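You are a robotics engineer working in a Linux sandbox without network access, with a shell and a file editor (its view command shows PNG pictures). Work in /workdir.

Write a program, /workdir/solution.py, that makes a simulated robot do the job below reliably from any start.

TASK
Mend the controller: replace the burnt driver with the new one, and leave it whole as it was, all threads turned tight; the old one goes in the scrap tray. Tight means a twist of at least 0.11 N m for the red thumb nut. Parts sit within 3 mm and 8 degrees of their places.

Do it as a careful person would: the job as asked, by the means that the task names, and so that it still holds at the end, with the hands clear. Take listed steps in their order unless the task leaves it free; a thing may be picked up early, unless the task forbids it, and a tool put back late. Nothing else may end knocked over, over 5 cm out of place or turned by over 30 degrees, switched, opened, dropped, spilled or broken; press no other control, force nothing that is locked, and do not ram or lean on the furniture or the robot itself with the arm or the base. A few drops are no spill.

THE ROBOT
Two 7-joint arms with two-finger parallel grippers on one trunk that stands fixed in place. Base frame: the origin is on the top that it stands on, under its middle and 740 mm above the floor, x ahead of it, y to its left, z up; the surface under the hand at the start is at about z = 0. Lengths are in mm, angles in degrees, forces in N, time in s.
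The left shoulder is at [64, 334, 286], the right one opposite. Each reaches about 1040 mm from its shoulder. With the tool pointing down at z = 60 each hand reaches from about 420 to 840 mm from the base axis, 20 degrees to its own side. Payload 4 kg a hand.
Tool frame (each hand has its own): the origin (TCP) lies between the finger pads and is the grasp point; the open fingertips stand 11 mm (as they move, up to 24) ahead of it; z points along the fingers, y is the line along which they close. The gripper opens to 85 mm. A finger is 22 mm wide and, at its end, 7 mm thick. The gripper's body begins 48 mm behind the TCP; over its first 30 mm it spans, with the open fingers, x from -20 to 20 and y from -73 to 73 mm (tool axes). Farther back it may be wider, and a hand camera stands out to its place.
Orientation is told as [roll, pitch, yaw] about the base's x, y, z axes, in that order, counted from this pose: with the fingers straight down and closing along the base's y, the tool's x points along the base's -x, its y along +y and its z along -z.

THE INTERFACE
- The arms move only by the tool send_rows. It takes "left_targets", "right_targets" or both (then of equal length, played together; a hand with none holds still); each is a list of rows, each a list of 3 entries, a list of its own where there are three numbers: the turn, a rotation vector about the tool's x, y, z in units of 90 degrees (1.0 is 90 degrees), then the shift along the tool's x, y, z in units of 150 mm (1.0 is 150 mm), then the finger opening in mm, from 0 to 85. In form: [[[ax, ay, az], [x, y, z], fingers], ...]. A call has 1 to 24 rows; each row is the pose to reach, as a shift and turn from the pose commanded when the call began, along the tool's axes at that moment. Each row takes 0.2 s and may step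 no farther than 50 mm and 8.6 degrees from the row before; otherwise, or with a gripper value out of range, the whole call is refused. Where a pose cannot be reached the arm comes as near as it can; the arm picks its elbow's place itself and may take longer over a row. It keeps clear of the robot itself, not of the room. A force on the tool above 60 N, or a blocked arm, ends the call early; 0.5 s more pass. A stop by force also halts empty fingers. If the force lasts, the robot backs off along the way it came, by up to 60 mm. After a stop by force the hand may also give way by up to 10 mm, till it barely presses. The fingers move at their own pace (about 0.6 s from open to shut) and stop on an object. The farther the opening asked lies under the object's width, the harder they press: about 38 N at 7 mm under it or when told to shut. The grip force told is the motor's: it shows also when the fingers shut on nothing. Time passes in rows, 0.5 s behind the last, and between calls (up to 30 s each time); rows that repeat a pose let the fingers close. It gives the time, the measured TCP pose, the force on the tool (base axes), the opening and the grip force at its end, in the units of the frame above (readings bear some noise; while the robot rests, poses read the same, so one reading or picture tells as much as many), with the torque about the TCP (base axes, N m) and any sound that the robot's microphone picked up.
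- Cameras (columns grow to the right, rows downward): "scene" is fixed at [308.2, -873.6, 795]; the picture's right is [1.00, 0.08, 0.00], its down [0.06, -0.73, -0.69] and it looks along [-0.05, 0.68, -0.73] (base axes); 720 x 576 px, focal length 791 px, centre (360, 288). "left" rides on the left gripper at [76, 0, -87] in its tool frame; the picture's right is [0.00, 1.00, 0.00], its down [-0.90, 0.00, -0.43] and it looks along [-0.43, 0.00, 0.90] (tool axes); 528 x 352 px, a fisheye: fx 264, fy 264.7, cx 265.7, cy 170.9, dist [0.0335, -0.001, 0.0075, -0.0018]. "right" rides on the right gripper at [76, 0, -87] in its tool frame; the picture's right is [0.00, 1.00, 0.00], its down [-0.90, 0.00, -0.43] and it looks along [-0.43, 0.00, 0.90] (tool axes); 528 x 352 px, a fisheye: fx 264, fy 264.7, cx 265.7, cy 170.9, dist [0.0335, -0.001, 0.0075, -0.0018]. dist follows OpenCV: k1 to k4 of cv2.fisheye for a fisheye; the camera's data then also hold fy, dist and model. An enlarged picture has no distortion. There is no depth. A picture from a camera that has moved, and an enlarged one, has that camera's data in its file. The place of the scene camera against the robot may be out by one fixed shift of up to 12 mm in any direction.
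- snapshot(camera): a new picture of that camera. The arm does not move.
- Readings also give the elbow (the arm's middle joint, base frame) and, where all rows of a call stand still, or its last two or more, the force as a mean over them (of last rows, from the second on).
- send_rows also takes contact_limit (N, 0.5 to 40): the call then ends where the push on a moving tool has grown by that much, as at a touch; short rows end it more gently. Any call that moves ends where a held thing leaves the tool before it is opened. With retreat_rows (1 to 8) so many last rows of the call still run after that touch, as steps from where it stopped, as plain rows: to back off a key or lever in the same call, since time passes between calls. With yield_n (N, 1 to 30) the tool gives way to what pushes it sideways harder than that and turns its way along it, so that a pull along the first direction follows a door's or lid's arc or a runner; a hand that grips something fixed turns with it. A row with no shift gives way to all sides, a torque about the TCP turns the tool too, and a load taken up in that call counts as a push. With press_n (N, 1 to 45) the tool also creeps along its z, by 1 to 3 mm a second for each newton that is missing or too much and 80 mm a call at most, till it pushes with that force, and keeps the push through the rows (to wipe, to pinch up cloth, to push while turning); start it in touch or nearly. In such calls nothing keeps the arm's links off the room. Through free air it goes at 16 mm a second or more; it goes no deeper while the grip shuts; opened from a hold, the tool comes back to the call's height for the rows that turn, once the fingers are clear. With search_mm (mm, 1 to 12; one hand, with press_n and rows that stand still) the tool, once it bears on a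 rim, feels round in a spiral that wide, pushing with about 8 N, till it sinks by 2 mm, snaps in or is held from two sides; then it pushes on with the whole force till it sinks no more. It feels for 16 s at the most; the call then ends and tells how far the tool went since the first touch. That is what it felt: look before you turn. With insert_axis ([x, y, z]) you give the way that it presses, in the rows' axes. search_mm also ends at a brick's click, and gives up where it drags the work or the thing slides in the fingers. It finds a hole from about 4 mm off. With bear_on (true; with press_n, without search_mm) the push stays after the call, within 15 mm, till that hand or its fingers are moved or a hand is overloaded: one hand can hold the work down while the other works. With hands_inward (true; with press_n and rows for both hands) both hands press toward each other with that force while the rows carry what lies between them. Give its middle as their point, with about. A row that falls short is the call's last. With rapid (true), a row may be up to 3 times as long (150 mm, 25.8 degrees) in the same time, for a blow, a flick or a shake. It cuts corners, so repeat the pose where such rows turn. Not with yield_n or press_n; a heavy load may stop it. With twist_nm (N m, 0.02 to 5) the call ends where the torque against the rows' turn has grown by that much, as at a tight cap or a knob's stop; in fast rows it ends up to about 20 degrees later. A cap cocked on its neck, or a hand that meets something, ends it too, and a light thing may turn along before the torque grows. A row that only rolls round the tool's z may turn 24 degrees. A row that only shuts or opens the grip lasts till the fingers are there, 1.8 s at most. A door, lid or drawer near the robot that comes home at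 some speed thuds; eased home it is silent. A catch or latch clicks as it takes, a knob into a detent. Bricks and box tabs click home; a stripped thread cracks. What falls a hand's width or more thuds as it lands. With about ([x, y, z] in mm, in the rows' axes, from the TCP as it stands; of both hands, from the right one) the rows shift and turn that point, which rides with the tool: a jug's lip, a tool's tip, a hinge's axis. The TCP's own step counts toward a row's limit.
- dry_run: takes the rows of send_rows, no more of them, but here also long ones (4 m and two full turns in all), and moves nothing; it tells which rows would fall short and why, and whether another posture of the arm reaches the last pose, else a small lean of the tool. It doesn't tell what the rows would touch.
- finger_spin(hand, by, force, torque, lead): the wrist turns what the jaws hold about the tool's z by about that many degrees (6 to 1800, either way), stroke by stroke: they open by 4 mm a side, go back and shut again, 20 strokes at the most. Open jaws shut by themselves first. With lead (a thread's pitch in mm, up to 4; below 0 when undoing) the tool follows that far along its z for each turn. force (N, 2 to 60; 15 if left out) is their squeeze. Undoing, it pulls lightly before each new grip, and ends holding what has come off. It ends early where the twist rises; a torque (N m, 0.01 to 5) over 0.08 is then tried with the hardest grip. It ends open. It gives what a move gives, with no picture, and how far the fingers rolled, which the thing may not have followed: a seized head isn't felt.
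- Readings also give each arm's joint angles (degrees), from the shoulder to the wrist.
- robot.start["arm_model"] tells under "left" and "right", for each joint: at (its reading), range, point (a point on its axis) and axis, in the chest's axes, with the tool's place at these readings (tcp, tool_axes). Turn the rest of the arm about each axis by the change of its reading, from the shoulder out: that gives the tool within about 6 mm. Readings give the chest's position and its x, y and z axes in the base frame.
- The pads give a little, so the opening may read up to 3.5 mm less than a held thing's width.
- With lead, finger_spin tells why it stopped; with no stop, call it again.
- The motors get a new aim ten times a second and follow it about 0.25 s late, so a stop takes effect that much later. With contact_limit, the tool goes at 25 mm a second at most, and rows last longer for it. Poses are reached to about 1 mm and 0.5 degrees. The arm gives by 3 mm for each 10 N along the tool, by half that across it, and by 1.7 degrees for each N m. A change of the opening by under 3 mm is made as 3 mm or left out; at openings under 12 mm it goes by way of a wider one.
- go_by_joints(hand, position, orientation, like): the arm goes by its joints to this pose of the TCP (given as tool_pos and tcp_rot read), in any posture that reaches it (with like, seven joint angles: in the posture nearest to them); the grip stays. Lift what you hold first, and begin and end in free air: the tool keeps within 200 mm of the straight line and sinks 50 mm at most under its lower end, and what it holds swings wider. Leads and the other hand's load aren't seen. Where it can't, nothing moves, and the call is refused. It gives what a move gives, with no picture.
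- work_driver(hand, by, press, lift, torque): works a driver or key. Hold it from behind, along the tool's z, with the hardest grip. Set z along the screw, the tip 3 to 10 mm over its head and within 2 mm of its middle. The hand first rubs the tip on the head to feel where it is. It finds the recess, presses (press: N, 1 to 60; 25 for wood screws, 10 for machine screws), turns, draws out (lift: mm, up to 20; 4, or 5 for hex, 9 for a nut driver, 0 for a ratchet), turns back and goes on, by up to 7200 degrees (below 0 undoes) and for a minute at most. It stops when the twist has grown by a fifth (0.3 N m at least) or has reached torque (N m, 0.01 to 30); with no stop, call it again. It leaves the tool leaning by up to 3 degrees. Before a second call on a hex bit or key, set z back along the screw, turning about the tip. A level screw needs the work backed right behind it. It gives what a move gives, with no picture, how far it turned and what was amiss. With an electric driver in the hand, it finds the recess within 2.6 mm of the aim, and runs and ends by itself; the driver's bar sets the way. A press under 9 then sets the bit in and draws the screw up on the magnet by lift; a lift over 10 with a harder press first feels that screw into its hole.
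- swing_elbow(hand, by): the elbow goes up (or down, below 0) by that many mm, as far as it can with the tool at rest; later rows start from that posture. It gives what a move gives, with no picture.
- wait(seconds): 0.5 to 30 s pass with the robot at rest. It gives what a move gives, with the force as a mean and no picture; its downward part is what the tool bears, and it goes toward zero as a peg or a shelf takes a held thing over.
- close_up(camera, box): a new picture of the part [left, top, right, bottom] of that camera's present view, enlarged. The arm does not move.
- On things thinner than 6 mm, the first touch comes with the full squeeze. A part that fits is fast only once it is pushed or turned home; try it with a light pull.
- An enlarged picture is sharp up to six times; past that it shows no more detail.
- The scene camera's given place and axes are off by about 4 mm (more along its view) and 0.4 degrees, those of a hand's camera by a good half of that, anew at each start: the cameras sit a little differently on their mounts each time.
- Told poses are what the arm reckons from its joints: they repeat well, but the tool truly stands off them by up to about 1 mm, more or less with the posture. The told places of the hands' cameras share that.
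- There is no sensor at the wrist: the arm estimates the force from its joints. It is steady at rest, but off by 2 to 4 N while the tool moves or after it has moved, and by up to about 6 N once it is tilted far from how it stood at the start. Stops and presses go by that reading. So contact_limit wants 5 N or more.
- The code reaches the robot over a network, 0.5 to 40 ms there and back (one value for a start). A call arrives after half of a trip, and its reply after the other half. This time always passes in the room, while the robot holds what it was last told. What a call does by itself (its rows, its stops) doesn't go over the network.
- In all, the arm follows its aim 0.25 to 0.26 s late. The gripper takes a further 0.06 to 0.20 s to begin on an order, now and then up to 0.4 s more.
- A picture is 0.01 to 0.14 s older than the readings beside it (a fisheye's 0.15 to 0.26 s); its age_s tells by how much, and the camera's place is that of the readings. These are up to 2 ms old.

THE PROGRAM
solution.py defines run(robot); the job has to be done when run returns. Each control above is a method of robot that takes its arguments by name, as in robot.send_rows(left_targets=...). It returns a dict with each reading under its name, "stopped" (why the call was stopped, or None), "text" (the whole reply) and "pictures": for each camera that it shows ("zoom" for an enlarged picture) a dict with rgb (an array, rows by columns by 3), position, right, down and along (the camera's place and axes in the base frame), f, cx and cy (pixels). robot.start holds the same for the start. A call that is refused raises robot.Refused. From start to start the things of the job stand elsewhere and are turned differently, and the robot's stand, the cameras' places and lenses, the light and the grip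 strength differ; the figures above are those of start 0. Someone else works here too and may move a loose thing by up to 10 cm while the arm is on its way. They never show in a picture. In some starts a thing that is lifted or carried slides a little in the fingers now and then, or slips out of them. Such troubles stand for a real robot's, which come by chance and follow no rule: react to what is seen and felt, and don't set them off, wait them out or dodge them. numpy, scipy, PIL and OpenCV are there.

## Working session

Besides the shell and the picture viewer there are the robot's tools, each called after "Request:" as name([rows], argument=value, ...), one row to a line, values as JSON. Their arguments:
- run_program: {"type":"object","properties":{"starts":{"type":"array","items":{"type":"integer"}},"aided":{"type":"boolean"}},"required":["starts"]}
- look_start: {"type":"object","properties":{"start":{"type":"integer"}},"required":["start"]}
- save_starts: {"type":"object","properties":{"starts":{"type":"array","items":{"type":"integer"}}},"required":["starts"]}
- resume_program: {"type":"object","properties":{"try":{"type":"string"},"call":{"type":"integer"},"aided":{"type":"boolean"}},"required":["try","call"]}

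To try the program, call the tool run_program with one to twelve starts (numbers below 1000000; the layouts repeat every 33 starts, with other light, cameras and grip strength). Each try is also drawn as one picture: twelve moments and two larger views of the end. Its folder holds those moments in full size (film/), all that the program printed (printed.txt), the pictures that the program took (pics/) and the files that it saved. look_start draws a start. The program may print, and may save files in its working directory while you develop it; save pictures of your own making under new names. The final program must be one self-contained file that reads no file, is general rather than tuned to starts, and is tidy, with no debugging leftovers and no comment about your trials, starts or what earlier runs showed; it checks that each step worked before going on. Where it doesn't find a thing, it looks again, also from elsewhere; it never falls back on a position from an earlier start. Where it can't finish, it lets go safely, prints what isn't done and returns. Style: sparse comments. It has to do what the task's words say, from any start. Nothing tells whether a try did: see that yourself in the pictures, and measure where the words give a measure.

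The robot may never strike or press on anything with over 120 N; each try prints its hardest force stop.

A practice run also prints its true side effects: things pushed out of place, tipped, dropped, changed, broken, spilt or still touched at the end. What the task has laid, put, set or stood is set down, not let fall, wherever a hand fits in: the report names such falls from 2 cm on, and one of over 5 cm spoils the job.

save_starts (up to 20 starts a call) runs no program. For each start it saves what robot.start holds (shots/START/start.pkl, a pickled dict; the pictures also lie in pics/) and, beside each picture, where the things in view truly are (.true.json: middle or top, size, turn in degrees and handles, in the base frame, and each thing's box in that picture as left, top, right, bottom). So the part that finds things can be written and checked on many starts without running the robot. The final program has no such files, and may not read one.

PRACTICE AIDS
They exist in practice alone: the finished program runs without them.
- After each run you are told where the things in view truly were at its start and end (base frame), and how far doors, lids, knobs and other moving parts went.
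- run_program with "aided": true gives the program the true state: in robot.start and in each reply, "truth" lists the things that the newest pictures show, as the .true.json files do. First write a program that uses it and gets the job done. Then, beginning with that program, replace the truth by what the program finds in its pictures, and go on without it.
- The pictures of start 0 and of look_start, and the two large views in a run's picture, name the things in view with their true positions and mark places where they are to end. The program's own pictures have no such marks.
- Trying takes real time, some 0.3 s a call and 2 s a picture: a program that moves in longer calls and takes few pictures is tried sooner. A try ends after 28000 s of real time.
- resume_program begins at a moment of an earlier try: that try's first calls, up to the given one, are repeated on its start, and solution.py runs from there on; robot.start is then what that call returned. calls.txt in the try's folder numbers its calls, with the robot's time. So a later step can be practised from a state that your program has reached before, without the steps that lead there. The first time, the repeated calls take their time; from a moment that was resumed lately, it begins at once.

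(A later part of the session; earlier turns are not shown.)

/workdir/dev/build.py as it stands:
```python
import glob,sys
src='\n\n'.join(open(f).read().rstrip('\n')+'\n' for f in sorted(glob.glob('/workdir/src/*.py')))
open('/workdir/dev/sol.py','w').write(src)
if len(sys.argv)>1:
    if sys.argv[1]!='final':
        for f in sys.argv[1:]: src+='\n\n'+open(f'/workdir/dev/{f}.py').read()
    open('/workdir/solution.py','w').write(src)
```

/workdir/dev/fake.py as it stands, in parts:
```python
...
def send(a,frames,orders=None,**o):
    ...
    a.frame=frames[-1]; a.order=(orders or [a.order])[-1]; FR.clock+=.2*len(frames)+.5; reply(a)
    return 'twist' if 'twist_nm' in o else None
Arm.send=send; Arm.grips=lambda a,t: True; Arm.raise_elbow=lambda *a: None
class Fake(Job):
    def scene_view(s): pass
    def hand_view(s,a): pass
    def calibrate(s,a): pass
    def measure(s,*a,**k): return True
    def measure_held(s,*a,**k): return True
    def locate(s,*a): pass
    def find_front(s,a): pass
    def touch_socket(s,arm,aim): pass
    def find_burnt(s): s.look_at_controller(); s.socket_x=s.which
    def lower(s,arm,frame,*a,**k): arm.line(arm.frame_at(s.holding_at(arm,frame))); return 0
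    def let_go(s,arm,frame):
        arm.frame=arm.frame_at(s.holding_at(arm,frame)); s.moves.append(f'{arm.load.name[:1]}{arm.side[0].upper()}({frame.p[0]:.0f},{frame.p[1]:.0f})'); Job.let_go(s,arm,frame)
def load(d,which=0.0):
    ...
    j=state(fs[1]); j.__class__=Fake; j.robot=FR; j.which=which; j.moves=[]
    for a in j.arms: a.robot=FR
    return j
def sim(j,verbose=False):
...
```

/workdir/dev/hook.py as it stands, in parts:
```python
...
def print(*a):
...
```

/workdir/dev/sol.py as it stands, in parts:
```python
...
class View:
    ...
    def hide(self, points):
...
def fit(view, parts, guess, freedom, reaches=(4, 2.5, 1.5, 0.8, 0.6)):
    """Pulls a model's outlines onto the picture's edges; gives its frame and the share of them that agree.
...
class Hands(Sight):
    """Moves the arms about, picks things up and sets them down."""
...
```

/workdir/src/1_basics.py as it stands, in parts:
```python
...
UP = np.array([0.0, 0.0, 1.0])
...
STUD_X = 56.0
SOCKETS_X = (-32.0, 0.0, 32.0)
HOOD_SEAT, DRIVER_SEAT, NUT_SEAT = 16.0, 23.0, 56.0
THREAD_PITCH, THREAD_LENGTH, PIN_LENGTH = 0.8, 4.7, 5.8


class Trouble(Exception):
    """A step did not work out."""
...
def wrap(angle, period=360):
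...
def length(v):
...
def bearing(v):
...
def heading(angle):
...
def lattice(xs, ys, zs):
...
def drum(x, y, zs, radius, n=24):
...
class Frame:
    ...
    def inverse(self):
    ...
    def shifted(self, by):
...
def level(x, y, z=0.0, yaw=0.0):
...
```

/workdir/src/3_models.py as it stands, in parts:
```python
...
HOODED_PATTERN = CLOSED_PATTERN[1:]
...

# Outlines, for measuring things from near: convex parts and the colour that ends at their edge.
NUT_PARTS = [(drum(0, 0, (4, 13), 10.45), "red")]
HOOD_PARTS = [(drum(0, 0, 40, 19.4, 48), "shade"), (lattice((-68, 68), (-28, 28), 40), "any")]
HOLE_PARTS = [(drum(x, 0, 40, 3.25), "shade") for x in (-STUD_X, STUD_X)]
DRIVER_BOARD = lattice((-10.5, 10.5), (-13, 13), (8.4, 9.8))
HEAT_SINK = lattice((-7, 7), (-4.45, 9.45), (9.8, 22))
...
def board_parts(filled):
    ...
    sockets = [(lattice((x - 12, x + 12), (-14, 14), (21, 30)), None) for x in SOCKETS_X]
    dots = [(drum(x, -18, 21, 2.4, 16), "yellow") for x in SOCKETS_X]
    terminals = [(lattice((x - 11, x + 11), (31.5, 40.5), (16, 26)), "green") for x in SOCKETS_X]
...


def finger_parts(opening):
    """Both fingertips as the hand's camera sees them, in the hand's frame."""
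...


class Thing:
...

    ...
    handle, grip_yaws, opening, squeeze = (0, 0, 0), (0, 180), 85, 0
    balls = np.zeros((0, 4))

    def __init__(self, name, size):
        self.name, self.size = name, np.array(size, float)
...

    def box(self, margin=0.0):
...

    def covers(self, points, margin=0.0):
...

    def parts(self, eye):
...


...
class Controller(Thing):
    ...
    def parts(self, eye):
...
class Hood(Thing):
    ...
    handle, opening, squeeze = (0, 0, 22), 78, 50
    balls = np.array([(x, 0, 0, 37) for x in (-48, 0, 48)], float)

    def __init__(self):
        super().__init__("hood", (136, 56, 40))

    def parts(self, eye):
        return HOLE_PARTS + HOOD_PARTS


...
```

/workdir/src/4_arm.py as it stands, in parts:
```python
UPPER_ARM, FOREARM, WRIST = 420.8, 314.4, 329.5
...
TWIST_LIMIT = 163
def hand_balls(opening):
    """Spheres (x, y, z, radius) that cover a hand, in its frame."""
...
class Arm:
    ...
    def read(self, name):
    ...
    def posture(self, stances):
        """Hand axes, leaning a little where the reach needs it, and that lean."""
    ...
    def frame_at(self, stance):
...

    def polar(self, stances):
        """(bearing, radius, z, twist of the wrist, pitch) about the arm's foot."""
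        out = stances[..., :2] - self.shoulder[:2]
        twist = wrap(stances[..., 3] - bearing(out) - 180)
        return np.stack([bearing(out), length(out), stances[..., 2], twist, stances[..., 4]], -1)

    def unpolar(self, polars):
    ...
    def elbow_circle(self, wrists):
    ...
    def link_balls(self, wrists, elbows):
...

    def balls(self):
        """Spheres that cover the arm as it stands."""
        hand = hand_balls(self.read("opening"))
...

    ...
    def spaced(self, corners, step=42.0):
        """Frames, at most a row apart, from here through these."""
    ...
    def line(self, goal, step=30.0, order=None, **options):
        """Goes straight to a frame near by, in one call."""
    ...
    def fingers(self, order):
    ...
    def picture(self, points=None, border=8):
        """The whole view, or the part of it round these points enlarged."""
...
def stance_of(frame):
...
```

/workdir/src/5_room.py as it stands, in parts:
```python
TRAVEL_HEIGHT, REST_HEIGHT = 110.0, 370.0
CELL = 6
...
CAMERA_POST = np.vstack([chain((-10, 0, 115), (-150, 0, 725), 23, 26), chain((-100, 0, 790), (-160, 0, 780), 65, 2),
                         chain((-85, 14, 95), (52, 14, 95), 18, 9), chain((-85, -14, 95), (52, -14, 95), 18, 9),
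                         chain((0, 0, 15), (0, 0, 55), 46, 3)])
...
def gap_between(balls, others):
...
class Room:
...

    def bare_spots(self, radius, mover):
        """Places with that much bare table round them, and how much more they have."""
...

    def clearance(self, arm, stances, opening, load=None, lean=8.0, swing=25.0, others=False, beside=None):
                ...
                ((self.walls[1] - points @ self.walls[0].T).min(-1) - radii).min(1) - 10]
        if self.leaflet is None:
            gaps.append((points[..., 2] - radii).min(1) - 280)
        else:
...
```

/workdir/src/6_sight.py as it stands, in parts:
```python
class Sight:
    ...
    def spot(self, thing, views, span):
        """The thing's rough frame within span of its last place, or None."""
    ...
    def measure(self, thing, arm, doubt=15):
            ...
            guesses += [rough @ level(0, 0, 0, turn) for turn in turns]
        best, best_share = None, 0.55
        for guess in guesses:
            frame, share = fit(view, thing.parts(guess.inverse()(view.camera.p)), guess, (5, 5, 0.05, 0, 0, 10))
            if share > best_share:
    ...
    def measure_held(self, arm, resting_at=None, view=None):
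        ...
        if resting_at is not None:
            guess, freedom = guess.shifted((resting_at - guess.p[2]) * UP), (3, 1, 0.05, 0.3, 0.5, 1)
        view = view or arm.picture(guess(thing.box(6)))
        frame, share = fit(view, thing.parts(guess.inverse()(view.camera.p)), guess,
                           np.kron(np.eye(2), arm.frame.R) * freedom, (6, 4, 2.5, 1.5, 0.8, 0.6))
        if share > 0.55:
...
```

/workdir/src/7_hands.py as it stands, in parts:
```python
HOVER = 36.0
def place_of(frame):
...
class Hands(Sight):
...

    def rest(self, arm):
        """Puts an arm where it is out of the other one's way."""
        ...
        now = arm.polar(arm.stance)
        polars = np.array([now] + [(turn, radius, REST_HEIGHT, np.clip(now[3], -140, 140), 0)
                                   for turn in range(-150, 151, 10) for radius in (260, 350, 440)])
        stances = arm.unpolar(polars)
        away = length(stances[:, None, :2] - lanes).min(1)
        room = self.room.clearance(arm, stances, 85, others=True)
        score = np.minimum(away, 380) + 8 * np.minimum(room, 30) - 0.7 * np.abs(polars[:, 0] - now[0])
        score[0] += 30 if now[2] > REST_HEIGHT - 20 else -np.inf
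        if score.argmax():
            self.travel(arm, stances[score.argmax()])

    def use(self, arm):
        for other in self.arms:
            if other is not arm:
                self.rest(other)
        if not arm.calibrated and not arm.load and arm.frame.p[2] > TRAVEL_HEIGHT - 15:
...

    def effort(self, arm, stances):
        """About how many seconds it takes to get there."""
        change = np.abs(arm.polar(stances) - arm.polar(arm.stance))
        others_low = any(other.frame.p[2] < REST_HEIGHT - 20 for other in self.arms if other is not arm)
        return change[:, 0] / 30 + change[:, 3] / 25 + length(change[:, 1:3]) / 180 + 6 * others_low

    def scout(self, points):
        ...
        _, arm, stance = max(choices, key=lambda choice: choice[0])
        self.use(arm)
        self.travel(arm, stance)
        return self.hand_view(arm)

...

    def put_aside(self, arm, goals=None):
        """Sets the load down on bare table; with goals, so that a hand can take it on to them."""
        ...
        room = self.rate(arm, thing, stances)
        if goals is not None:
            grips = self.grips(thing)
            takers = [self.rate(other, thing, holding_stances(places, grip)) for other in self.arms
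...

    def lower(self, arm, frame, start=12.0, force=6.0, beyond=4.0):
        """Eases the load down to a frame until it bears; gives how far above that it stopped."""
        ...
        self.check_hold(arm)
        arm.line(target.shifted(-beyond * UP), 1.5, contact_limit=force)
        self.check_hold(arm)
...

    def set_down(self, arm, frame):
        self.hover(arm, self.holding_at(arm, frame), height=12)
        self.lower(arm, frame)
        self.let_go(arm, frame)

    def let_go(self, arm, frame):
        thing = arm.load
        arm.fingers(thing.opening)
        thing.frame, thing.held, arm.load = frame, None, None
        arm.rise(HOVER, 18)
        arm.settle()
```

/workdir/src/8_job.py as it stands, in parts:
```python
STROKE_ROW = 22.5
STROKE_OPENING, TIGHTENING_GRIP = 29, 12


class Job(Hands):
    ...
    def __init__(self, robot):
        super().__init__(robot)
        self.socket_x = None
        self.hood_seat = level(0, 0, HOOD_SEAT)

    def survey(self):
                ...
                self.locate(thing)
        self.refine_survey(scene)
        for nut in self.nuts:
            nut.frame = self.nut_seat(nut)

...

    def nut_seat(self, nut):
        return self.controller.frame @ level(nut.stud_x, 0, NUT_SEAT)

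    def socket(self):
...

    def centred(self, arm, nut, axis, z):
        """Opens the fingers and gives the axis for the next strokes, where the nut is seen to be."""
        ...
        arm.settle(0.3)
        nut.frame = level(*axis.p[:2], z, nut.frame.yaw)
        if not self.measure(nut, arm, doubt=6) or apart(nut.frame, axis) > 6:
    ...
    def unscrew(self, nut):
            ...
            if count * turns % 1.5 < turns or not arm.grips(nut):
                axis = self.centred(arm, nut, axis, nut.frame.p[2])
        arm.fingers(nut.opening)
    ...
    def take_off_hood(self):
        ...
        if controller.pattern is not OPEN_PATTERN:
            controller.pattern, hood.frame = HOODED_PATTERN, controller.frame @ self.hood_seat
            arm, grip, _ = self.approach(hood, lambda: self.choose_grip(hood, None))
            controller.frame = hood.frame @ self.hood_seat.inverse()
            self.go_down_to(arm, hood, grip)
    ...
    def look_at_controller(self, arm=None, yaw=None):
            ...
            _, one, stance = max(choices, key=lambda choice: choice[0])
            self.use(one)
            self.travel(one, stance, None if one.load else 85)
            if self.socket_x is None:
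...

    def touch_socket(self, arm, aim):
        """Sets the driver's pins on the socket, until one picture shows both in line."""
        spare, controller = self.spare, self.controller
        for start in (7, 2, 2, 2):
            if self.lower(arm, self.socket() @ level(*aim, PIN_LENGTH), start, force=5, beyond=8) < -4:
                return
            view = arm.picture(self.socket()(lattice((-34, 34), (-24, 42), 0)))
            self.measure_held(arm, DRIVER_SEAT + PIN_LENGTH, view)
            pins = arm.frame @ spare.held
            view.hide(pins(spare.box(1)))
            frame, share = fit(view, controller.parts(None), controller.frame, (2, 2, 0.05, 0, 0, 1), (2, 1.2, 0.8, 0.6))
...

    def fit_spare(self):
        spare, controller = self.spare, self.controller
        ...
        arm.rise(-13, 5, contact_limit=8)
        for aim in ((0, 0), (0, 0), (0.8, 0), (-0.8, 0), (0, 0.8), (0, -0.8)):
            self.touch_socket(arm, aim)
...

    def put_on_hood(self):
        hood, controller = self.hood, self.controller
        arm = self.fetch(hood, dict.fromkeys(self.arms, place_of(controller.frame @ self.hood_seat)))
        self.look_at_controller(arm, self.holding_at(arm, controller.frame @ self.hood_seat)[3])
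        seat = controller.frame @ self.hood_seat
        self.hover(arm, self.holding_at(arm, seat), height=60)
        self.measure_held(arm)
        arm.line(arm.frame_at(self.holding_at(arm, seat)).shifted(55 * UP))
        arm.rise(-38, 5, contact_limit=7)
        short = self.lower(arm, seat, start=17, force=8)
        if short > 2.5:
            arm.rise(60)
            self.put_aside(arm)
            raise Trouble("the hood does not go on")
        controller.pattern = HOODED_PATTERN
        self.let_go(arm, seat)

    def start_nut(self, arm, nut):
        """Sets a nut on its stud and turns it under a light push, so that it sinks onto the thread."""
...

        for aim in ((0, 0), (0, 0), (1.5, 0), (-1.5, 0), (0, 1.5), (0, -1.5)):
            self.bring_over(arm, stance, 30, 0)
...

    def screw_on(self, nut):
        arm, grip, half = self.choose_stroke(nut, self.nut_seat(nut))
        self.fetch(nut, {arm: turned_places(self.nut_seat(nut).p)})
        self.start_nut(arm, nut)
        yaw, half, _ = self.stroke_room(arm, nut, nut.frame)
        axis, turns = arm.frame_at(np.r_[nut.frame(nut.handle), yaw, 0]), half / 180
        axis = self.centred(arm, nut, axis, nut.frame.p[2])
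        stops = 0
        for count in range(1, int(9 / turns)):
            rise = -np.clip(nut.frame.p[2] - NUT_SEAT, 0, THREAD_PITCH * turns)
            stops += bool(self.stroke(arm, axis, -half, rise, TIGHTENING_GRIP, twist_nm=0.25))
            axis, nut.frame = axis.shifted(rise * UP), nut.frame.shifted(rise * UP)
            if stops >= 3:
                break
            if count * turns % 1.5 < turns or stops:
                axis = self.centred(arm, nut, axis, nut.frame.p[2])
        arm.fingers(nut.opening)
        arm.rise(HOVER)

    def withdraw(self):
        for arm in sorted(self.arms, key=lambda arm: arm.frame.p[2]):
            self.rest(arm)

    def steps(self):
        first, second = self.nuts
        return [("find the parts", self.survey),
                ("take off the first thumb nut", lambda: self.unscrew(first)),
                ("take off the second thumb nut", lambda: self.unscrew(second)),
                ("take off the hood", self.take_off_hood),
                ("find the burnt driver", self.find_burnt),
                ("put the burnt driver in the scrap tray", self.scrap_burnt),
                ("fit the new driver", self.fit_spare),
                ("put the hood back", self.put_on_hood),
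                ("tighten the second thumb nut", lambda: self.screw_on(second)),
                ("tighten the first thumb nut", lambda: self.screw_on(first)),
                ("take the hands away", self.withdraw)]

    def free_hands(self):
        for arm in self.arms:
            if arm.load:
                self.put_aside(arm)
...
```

```bash
cd /workdir
cat > dev/ed.py <<'E'
def sub(f,a,b,n=1):
    f='/workdir/'+f; s=open(f).read(); assert a in s,(f,a); open(f,'w').write(s.replace(a,b,n))
def between(f,a,b,new):
    f='/workdir/'+f; s=open(f).read(); i=s.index(a); j=s.index(b,i+1) if b else len(s); open(f,'w').write(s[:i]+new+s[j:])
E
python3 - <<'E'
import sys; sys.path.insert(0,'dev')
from ed import *
f='src/3_models.py'
between(f,'HOOD_PARTS =','DRIVER_BOARD =','''HOOD_PARTS = [(drum(0, 0, 41.3, 17.25, 32), "shade"), (slab(68.1, 28, (0, 40), 3), "any")]
HOLE_PARTS = [(drum(x, 0, 40, 2.8), "shade") for x in (-STUD_X, STUD_X)]
BASE_PARTS = [(lattice((x - 11, x + 11), (31.1, 40.9), (16, 27)), "green") for x in SOCKETS_X]
BASE_PARTS += [(lattice((-61, 61), (-21.5, 21.5), 21.8), "blue"), (slab(78, 42, (0, 15.5), 5), "shade")]
''')
sub(f,'# Outlines, for measuring','''
def slab(x, y, zs, corner):
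    return np.vstack([lattice((corner - x, x - corner), (-y, y), zs), lattice((-x, x), (corner - y, y - corner), zs)])


# Outlines, for measuring''')
between(f,'    dots = [(drum(x, -18','def finger_parts','''    studs = [(drum(x, 0, (21, 66), 3, 8), None) for x in (-STUD_X, STUD_X)]
    dots = [(drum(x, -18, 21.8, 2.5, 16), "yellow") for x in SOCKETS_X]
    return drivers + sockets + studs + dots + BASE_PARTS


''')
sub(f,'''        return HOLE_PARTS + HOOD_PARTS
''','''        on_studs = self.held is None and self.frame.p[2] > 8
        return HOOD_PARTS if on_studs else HOLE_PARTS + HOOD_PARTS
''')
sub(f,"    balls = np.zeros((0, 4))\n","    balls = np.zeros((0, 4))\n    footprint = [(0, 40)]\n")
sub(f,"for x in (-48, 0, 48)], float)\n","for x in (-48, 0, 48)], float)\n    footprint = [(-45, 46), (0, 52), (45, 46)]\n")

f='src/4_arm.py'
sub(f,'''    def balls(self):
''','''    def balls_at(self, stances, opening, load=None, swing=25.0):
        """For each stance, spheres that cover the hand with its load, the links, and these as the elbow swings."""
        R = self.posture(stances)[0]
        own = hand_balls(opening) if load is None else np.vstack([hand_balls(opening), load.balls])
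        hand = np.tile(own, (len(R), 1, 1))
        hand[..., :3] = stances[:, None, :3] + np.einsum("nij,mj->nmi", R, own[:, :3])
        wrists = stances[:, :3] + WRIST * R[:, :, 2]
        middle, top, aside = self.elbow_circle(wrists)
        angle = np.radians(swing).reshape(-1, 1)
        swung = [self.link_balls(wrists, middle + top * np.cos(a) + aside * np.sin(a)) for a in (angle, -angle)]
        return hand, self.link_balls(wrists, middle + top), np.concatenate([hand] + swung, 1)

    def balls(self):
''')
f='src/5_room.py'
between(f,'    def bare_spots','        if self.leaflet is None:\n            gaps','''    def bareness(self, points, mover):
        """How far the table is bare round each point."""
        free = self.bare.copy()
        for thing in self.things:
            if thing is not mover and thing.frame is not None:
                free &= ~thing.covers(self.cells, 12)
        index = np.clip(np.rint((points - self.cells[0, 0]) / CELL).astype(int), 0, len(free) - 1)
        return CELL * cv2.distanceTransform(free.astype(np.uint8), cv2.DIST_L2, 5)[index[..., 0], index[..., 1]]

    def clearance(self, arm, stances, opening, load=None, lean=8.0, swing=25.0, others=False, beside=None):
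        """The room left round the arm at each stance; below zero it cannot go there."""
        stances = np.atleast_2d(stances)
        hand, links, whole = arm.balls_at(stances, opening, load, swing)
        points, radii, polars = whole[..., :3], whole[..., 3], np.abs(arm.polar(stances))
        gaps = [(lean - arm.posture(stances)[1]) * 8, (TWIST_LIMIT - polars[:, 3]) * 2, (168 - polars[:, 0]) * 2,
                gap_between(hand, self.fixed), gap_between(links, CAMERA_POST),
                ((self.walls[1] - points @ self.walls[0].T).min(-1) - radii).min(1) - 10]
''')
f='src/6_sight.py'
sub(f,"guess, (5, 5, 0.05, 0, 0, 10))","guess, freedom)")
sub(f,"        best, best_share = None, 0.55\n","        freedom = (5, 5, 1.5, 0.3, 0.3, 10) if thing.pattern else (5, 5, 0.05, 0, 0, 10)\n        best, best_share = None, 0.6\n")
sub(f,"            guess, freedom = guess.shifted((resting_at - guess.p[2]) * UP), (3, 1, 0.05, 0.3, 0.5, 1)\n",
"""            guess, freedom = guess.shifted((resting_at - guess.p[2]) * UP), (3, 1, 0.05, 0.3, 0.5, 1)
        if thing is self.hood:
            freedom = (3, 1, 4, 0.5, 4, 1)
""")
open('/workdir/src/6_sight.py','a').write('''
    def measure_both(self, arm, points, resting_at=None):
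        """Measures the load and the controller in one picture, so that the arm's own errors drop out."""
        controller, view = self.controller, arm.picture(points)
        self.measure_held(arm, resting_at, view)
        view.hide((arm.frame @ arm.load.held)(arm.load.box(1.5)))
        frame, share = fit(view, controller.parts(None), controller.frame, (2, 2, 0.3, 0, 0, 0.7), (2.5, 1.5, 0.8, 0.6))
        if share > 0.25:
            controller.frame = level(*frame.p[:2], 0, frame.yaw)
''')
f='src/7_hands.py'
between(f,'    def rest(self','    def effort','''    def partner(self, arm):
        return self.arms[arm is self.arms[0]]

    def rest(self, arm, taken):
        """Puts an arm up where it is clear of these spheres."""
        now = arm.polar(arm.stance)
        if now[2] > REST_HEIGHT - 20 and gap_between(arm.balls()[None], taken)[0] > 70:
            return
        polars = np.array([(turn, radius, REST_HEIGHT, np.clip(now[3], -140, 140), 0)
                           for turn in range(-150, 151, 10) for radius in (260, 350, 440)])
        stances = arm.unpolar(polars)
        away = gap_between(arm.balls_at(stances, 85)[2], taken)
        room = self.room.clearance(arm, stances, 85, others=True)
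        scores = np.minimum(away, 200) + 6 * np.minimum(room, 30) - 0.6 * np.abs(polars[:, 0] - now[0])
        for _ in range(5):
            try:
                return self.travel(arm, stances[scores.argmax()])
            except Trouble:
                scores -= 1000 * (np.abs(polars[:, 0] - polars[scores.argmax(), 0]) < 35)
        raise Trouble(f"the {arm.side} arm cannot get out of the way")

    def move(self, arm, goal, order=None):
        """Travels to a stance, after sending the other arm away from the route and the work."""
        way = arm.unpolar(np.linspace(arm.polar(arm.stance), arm.polar(goal), 10))
        work = [(*thing.frame.p[:2], z, 90) for thing in self.things if thing.frame for z in (150, 350)]
        self.rest(self.partner(arm), np.vstack([*arm.balls_at(way, 85)[2], *work]))
        if not arm.calibrated and not arm.load and arm.frame.p[2] > TRAVEL_HEIGHT - 15:
            self.calibrate(arm)
        self.travel(arm, goal, order)

''')
sub(f,"        others_low = any(other.frame.p[2] < REST_HEIGHT - 20 for other in self.arms if other is not arm)\n        return change[:, 0] / 30 + change[:, 3] / 25 + length(change[:, 1:3]) / 180 + 6 * others_low",
"        partner_at_work = self.partner(arm).frame.p[2] < REST_HEIGHT - 20\n        return change[:, 0] / 30 + change[:, 3] / 25 + length(change[:, 1:3]) / 180 + 6 * partner_at_work")
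sub(f,"        self.use(arm)\n        self.travel(arm, stance)\n","        self.move(arm, stance)\n")
sub(f,"        self.use(arm)\n        try:\n            self.travel(arm, stance + (0, 0, height, 0, 0), order)","        try:\n            self.move(arm, stance + (0, 0, height, 0, 0), order)")
between(f,'    def put_aside','        if goals is not None:\n            grips','''    def bare_places(self, arm, thing):
        """Places (x, y, z, yaw) in the arm's reach where the thing can stand, and how inconvenient each is."""
        points = self.room.cells[::3, ::3].reshape(-1, 3)
        points = points[(self.room.bareness(points, thing) > 40) & (np.abs(arm.radius(points) - 475) < 260)]
        points = points[np.argsort(length(points - self.controller.frame.p))]
        places = turned_places(np.vstack([points[:300], points[300::4]]), 20).reshape(-1, 4)
        spare = np.min([self.room.bareness(places[:, :3] + x * heading(places[:, 3]), thing) - radius
                        for x, radius in thing.footprint], 0)
        if not (spare > 0).any():
            raise Trouble(f"there is no room for the {thing.name}")
        cost = length(places[:, :3] - self.controller.frame.p) / 15 - np.minimum(spare, 20) / 2.5
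        return places[spare > 0], cost[spare > 0]

    def put_aside(self, arm, goals=None):
        """Sets the load down on bare table; with goals, so that a hand can take it on to them."""
        thing = arm.load
        self.scene_view()
        places, cost = self.bare_places(arm, thing)
        stances = holding_stances(places, stance_of(thing.held.inverse()))
        room = self.rate(arm, thing, stances)
''')
between(f,'    def set_down','    def let_go','''    def set_down(self, arm, frame):
        stance = self.holding_at(arm, frame)
        self.hover(arm, stance, height=16)
        if not -4 < self.lower(arm, frame, start=12, beyond=8) < 8:
            arm.failed.append(stance)
            arm.rise(HOVER)
            raise Trouble(f"the {arm.load.name} finds no footing there")
        self.let_go(arm, frame)

''')
sub('src/4_arm.py','''    def polar(self, stances):
        """(bearing, radius, z, twist of the wrist, pitch) about the arm's foot."""
        out = stances[..., :2] - self.shoulder[:2]
        twist = wrap(stances[..., 3] - bearing(out) - 180)
        return np.stack([bearing(out), length(out), stances[..., 2], twist, stances[..., 4]], -1)
''','''    def radius(self, points):
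        return length(points[..., :2] - self.shoulder[:2])

    def polar(self, stances):
        """(bearing, radius, z, twist of the wrist, pitch) about the arm's foot."""
        turn = bearing(stances[..., :2] - self.shoulder[:2])
        twist = wrap(stances[..., 3] - turn - 180)
        return np.stack([turn, self.radius(stances), stances[..., 2], twist, stances[..., 4]], -1)
''')
f='src/8_job.py'
sub(f,"        self.socket_x = None\n        self.hood_seat = level(0, 0, HOOD_SEAT)\n","        self.socket_x = self.hood_yaw = None\n")
sub(f,"        self.refine_survey(scene)\n","        self.refine_survey(scene)\n        self.hood_yaw = self.controller.frame.yaw\n")
sub(f,'''    def nut_seat(self, nut):
        return self.controller.frame @ level(nut.stud_x, 0, NUT_SEAT)
''','''    def hood_seat(self):
        """The hood goes back the way round that it came off."""
        frame = self.controller.frame
        return level(*frame.p[:2], HOOD_SEAT, self.hood_yaw + wrap(frame.yaw - self.hood_yaw, 180))

    def nut_seat(self, nut):
        return self.hood_seat() @ level(nut.stud_x, 0, NUT_SEAT - HOOD_SEAT)
''')
sub(f,"HOODED_PATTERN, controller.frame @ self.hood_seat\n","HOODED_PATTERN, self.hood_seat()\n")
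sub(f,"controller.frame = hood.frame @ self.hood_seat.inverse()","controller.frame = hood.frame.shifted(-HOOD_SEAT * UP)")
between(f,"            self.use(one)\n",'    def find_burnt','''            self.move(one, stance, None if one.load else 85)
            if self.socket_x is None:
                # Only the open controller shows which way round it stands.
                controller.frame = self.spot(controller, [self.hand_view(one)], 150) or controller.frame
            if self.measure(controller, one):
                return one
            self.locate(controller, one)
        raise Trouble("the controller cannot be made out")

''')
between(f,'    def touch_socket','    def fit_spare','''    def touch_socket(self, arm, aim):
        """Sets the driver's pins on the socket, until one picture shows both in line."""
        for start in (7, 2, 2, 2):
            if self.lower(arm, self.socket() @ level(*aim, PIN_LENGTH), start, force=5, beyond=8) < -4:
                return
            self.measure_both(arm, self.socket()(lattice((-34, 34), (-24, 42), 0)), DRIVER_SEAT + PIN_LENGTH)
            if np.abs((self.socket().inverse() @ arm.frame @ self.spare.held).p[:2] - aim).max() < 0.45:
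                return

''')
between(f,'    def put_on_hood','    def start_nut','''    def put_on_hood(self):
        hood = self.hood
        arm = self.fetch(hood, dict.fromkeys(self.arms, place_of(self.hood_seat())))
        self.look_at_controller(arm, self.holding_at(arm, self.hood_seat())[3])
        self.hover(arm, self.holding_at(arm, self.hood_seat()), height=60)
        self.measure_both(arm, (arm.frame @ hood.held)(hood.box(10)))
        short = self.lower(arm, self.hood_seat().shifted(18 * UP), start=38, force=7, beyond=0, step=5)
        for aim in AIMS * 1.5 if short < 3 else ():
            self.measure_both(arm, (arm.frame @ hood.held)(hood.box(15)))
            if self.lower(arm, self.hood_seat() @ level(*aim), start=17, force=8) < 2.5:
                self.controller.pattern = HOODED_PATTERN
                return self.let_go(arm, self.hood_seat())
            arm.line(arm.frame.shifted((HOOD_SEAT + 18 - (arm.frame @ hood.held).p[2]) * UP))
        arm.rise(50)
        raise Trouble("the hood does not go on")

''')
sub('src/7_hands.py',"force=6.0, beyond=4.0):","force=6.0, beyond=4.0, step=1.5):")
sub('src/7_hands.py',"(-beyond * UP), 1.5,","(-beyond * UP), step,")
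sub(f,"((0, 0), (0, 0), (0.8, 0), (-0.8, 0), (0, 0.8), (0, -0.8))","AIMS * 0.8")
sub(f,"((0, 0), (0, 0), (1.5, 0), (-1.5, 0), (0, 1.5), (0, -1.5))","AIMS * 1.5")
sub(f,"TIGHTENING_GRIP = 29, 12\n","TIGHTENING_GRIP = 29, 12\nAIMS = np.array([(0, 0), (0, 0), (1, 0), (-1, 0), (0, 1), (0, -1)])\n")
between(f,'    def screw_on','    def steps','''    def screw_on(self, nut):
        if nut.frame.p[2] < 8:
            arm = self.choose_stroke(nut, self.nut_seat(nut))[0]
            self.fetch(nut, {arm: turned_places(self.nut_seat(nut).p)})
            self.start_nut(arm, nut)
        else:
            arm, grip, _ = self.approach(nut, lambda: self.choose_stroke(nut, nut.frame))
            self.go_down_to(arm, nut, grip)
        yaw, half, _ = self.stroke_room(arm, nut, nut.frame)
        axis = self.centred(arm, nut, arm.frame_at(np.r_[nut.frame(nut.handle), yaw, 0]))
        turns, stops = max(half, STROKE_ROW) / 180, 0
        for count in range(1, int(9 / turns)):
            rise = -np.clip(nut.frame.p[2] - NUT_SEAT, 0, THREAD_PITCH * turns)
            stops = stops + 1 if self.stroke(arm, axis, -180 * turns, rise, TIGHTENING_GRIP, twist_nm=0.25) else 0
            if stops < 2:
                axis, nut.frame = axis.shifted(rise * UP), nut.frame.shifted(rise * UP)
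            if count * turns % 1.5 < turns or stops or not arm.grips(nut):
                axis = self.centred(arm, nut, axis)
            if stops >= 2 and nut.frame.p[2] < NUT_SEAT + 1.2 and self.nip_up(arm, nut, axis):
                arm.fingers(nut.opening)
                return arm.rise(HOVER)
            if stops >= 5:
                break
        arm.fingers(nut.opening)
        arm.rise(HOVER)
        self.unscrew(nut)
        raise Trouble("a thumb nut does not run down its thread")

    def nip_up(self, arm, nut, axis):
        """Twists a seated nut until the fingers slip, and lets go without easing back; tells whether it is tight."""
        begin = axis @ level(0, 0, 0, STROKE_ROW)
        arm.send(arm.spaced([begin, begin @ level(0, 0, 0, -8)]))
        idle = arm.read("wrist_torque")[2]
        arm.fingers(TIGHTENING_GRIP)
        twists = []
        for _ in range(5):
            arm.send([arm.frame @ level(0, 0, 0, -turn) for turn in (3.5, 7)])
            twists.append(arm.read("wrist_torque")[2] - idle)
        tight = arm.grips(nut) and sorted(twists)[-2] > TIGHT
        arm.fingers(STROKE_OPENING)
        return tight

    def withdraw(self):
        work = np.array([(*thing.frame.p, 90) for thing in self.things if thing.frame] or [(0, 0, 0, 0)])
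        for arm in sorted(self.arms, key=lambda arm: arm.frame.p[2]):
            self.rest(arm, work)

''')
sub(f,"def centred(self, arm, nut, axis, z):","def centred(self, arm, nut, axis):")
sub(f,"level(*axis.p[:2], z, nut.frame.yaw)","level(*axis.p[:2], nut.frame.p[2], nut.frame.yaw)")
sub(f,"self.centred(arm, nut, axis, nut.frame.p[2])","self.centred(arm, nut, axis)")
sub('src/1_basics.py','PIN_LENGTH = 0.8, 4.7, 5.8\n','PIN_LENGTH = 0.8, 4.7, 5.8\nTIGHT = 0.11\n')
sub('dev/fake.py',"    def find_front(s,a): pass\n","    def spot(s,*a): pass\n    def measure_both(s,*a): pass\n    def nip_up(s,*a): return True\n")
sub('dev/fake.py',"return 'twist' if 'twist_nm' in o else None","return 'twist' if 'twist_nm' in o and a.frame.p[2]<62.7 else None")
E
cd dev; python3 build.py hook; python3 fake.py 021_start27 021_start0 021_start3 021_start5 021_start8 021_start2 021_start4 021_start7 017_start25
```

```text
Traceback (most recent call last):
  File "/workdir/dev/fake.py", line 45, in <module>
    for d in sys.argv[1:]: print(d,sim(load(d)),flush=True)
                                   ~~~^^^^^^^^^
  File "/workdir/dev/fake.py", line 39, in sim
    try: step()
         ~~~~^^
  File "/workdir/dev/sol.py", line 1582, in <lambda>
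    ("take off the first thumb nut", lambda: self.unscrew(first)),
                                             ~~~~~~~~~~~~^^^^^^^
  File "/workdir/dev/sol.py", line 1354, in unscrew
    nut.frame = level(*self.nut_seat(nut).p[:2], nut.frame.p[2])
                       ~~~~~~~~~~~~~^^^^^
  File "/workdir/dev/sol.py", line 1288, in nut_seat
    return self.hood_seat() @ level(nut.stud_x, 0, NUT_SEAT - HOOD_SEAT)
           ~~~~~~~~~~~~~~^^
TypeError: Frame.__call__() missing 1 required positional argument: 'points'
```

```bash
cd /workdir/dev; sed -i "s/    for a in j.arms: a.robot=FR/    for a in j.arms: a.robot=FR\n    j.__dict__.pop('hood_seat',0); j.hood_yaw=j.controller.frame.yaw/" fake.py; python3 fake.py 021_start27 021_start0 021_start3 021_start5 021_start8 021_start2 021_start4 021_start7 017_start25
```

```text
021_start27 FAIL take off the first thumb nut: the right arm has no clear way there 
021_start0 ok 432s cpu 10 tL(150,-72) tL(240,-54) hL(6,-162) bL(339,-301) nR(366,-162) nL(208,-176) hL(208,-176)
021_start3 ok 438s cpu 7 tL(60,-180) tL(312,-288) hL(-30,-162) bL(96,-90) bR(395,-381) nL(199,-238) hL(199,-238)
021_start5 ok 405s cpu 3 tR(222,252) tR(456,270) hR(186,378) bR(117,124) nR(327,297) hR(327,297)
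021_start8 ok 399s cpu 4 tR(258,18) tR(222,90) hR(258,-162) bR(86,145) nR(142,-44) hR(142,-44)
021_start2 ok 419s cpu 8 tR(384,324) tL(420,414) hL(420,540) bL(170,98) nL(296,415) hL(296,415)
021_start4 ok 418s cpu 5 tR(276,162) tR(258,54) hR(240,270) bR(227,-65) nR(128,136) hR(128,136)
021_start7 ok 430s cpu 5 tL(24,-108) tL(240,-36) hL(240,-270) bR(67,128) nR(138,-92) hL(138,-92)
017_start25 ok 414s cpu 6 tR(330,126) tR(222,342) hR(330,342) bR(92,121) nR(246,198) hR(246,198)
```

```bash
cd /workdir/dev; python3 t8.py 021_start27; python3 - <<'E'
from fake import *
j=load('021_start27')
for a in j.arms: print(a.stance,a.polar(a.stance))
print(sim(j))
for a in j.arms: print(a.stance,a.polar(a.stance))
E
```

```text
right [199.03 213.12  79.5  -39.36  -0.  ] [294.  288.   22.5 -40.    0. ] [ 75.64 560.43  79.5   65.    -0.  ] [ 69.26 660.63  22.5   70.74   0.  ] [21.23 39.25] [21.23 39.25]
[ 20.96  22.67  25.67  29.87  34.59  38.36  32.75  23.44  14.37   5.61  -2.7  -10.39]
[20.96 22.67 25.67 29.87 35.16 41.41 48.48 56.26 64.   64.   64.   64.  ]
021_start27 FAIL take off the first thumb nut: the right arm has no clear way there 
[ 273.98  196.23  221.93 -220.42    0.05] [-32.05 252.46 221.93  -8.37   0.05]
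[ 500.17 -329.66  370.    -45.17    0.05] [  0.02 440.17 370.   134.81   0.05]
FAIL take off the first thumb nut: the right arm has no clear way there 
[ 404.68  269.42  370.   -198.37   -0.  ] [-10.   350.   370.    -8.37  -0.  ]
[199.03 213.12  79.5  -39.36  -0.  ] [ 75.64 560.43  79.5   65.    -0.  ]
```

```bash
cd /workdir/dev; python3 - <<'E'
from fake import *
j=load('021_start27')
old=Hands.travel
def tr(s,a,g,o=None):
    print(a.side,a.polar(np.array(g))); return old(s,a,g,o)
Hands.travel=tr
print(sim(j)); a=j.arms[0]
P=np.array([(t,r,370,0,0) for t in range(-30,151,20) for r in (260,350,440)]); print(j.room.clearance(a,a.unpolar(P),85).reshape(-1,3).T)
E
python3 mp.py 021_start27 021_start0 021_start7
```

```text
left [  0.   260.   370.    -8.37   0.  ]
right [ 75.64 560.43  98.5   -2.5    0.  ]
left [-10.   350.   370.    -8.37   0.  ]
right [ 69.26 660.63  22.5   70.74   0.  ]
FAIL take off the first thumb nut: the right arm has no clear way there 
[[64.   64.   64.   64.   64.   64.   64.   64.   64.   36.  ]
 [64.   64.   64.   64.   64.   64.   64.   64.   64.   36.  ]
 [64.   46.96 43.8  64.   64.   64.   64.   64.   64.   36.  ]]
```

View /workdir/pics/m.jpg

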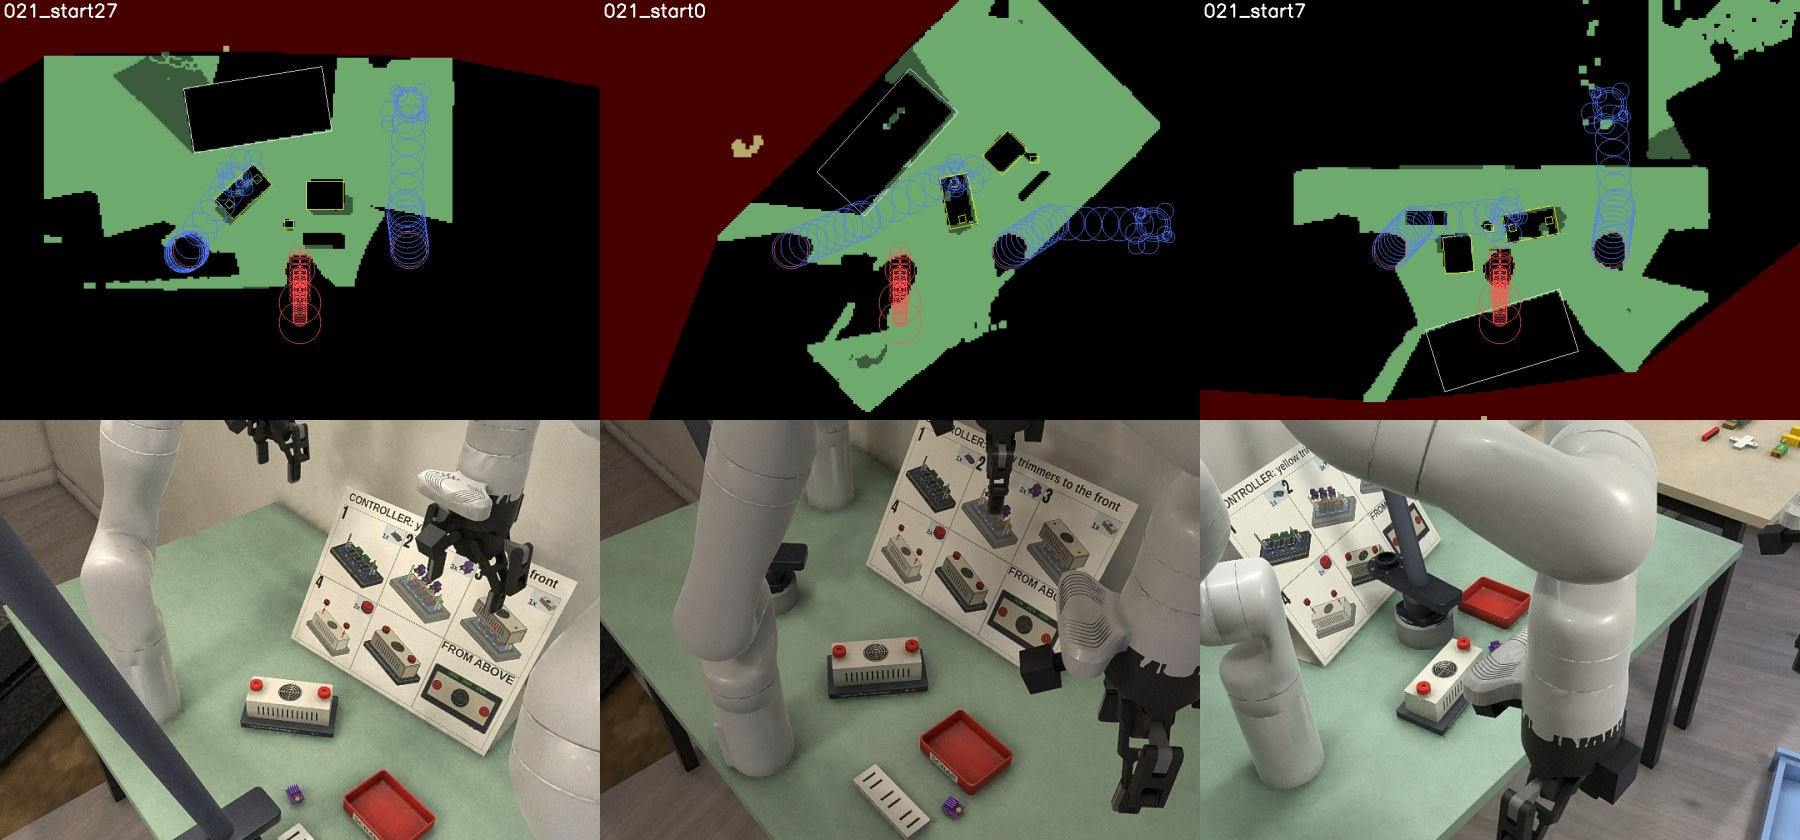

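```bash
cd /workdir/dev; python3 - <<'E'
from ed import *
f='src/7_hands.py'
between(f,"        if now[2] > REST_HEIGHT - 20 and gap","            except Trouble:",'''        polars = np.array([now] + [(turn, radius, REST_HEIGHT, np.clip(now[3], -140, 140), 0)
                                   for turn in range(-150, 151, 10) for radius in (260, 350, 440)])
        stances = arm.unpolar(polars)
        hand, links, _ = arm.balls_at(stances, 85)
        away = gap_between(hand, taken) + np.minimum(gap_between(links, taken), 100)
        room = self.room.clearance(arm, stances, 85, others=True)
        scores = away + 6 * np.minimum(room, 30) - 0.6 * np.abs(polars[:, 0] - now[0])
        scores[0] += 45 if now[2] > REST_HEIGHT - 20 else -np.inf
        for _ in range(5):
            try:
                if scores.argmax():
                    self.travel(arm, stances[scores.argmax()])
                return
''')
sub(f,"arm.polar(goal), 10))\n","arm.polar(goal), 10))\n        way[:, 2] = np.maximum(way[:, 2], TRAVEL_HEIGHT)\n")
E
python3 build.py hook; python3 fake.py 021_start27 021_start0 021_start3 021_start5 021_start8 | cut -c1-60
```

```text
021_start27 ok 410s cpu 6 tR(294,288) tR(114,126) hR(222,360
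021_start0 ok 419s cpu 11 tL(150,-72) tL(240,-54) hL(6,-162)
021_start3 ok 423s cpu 8 tL(60,-180) tL(312,-288) hL(-30,-16
021_start5 FAIL take off the hood: the right arm has no clea
021_start8 ok 383s cpu 4 tR(258,18) tR(222,90) hR(258,-162) 
```

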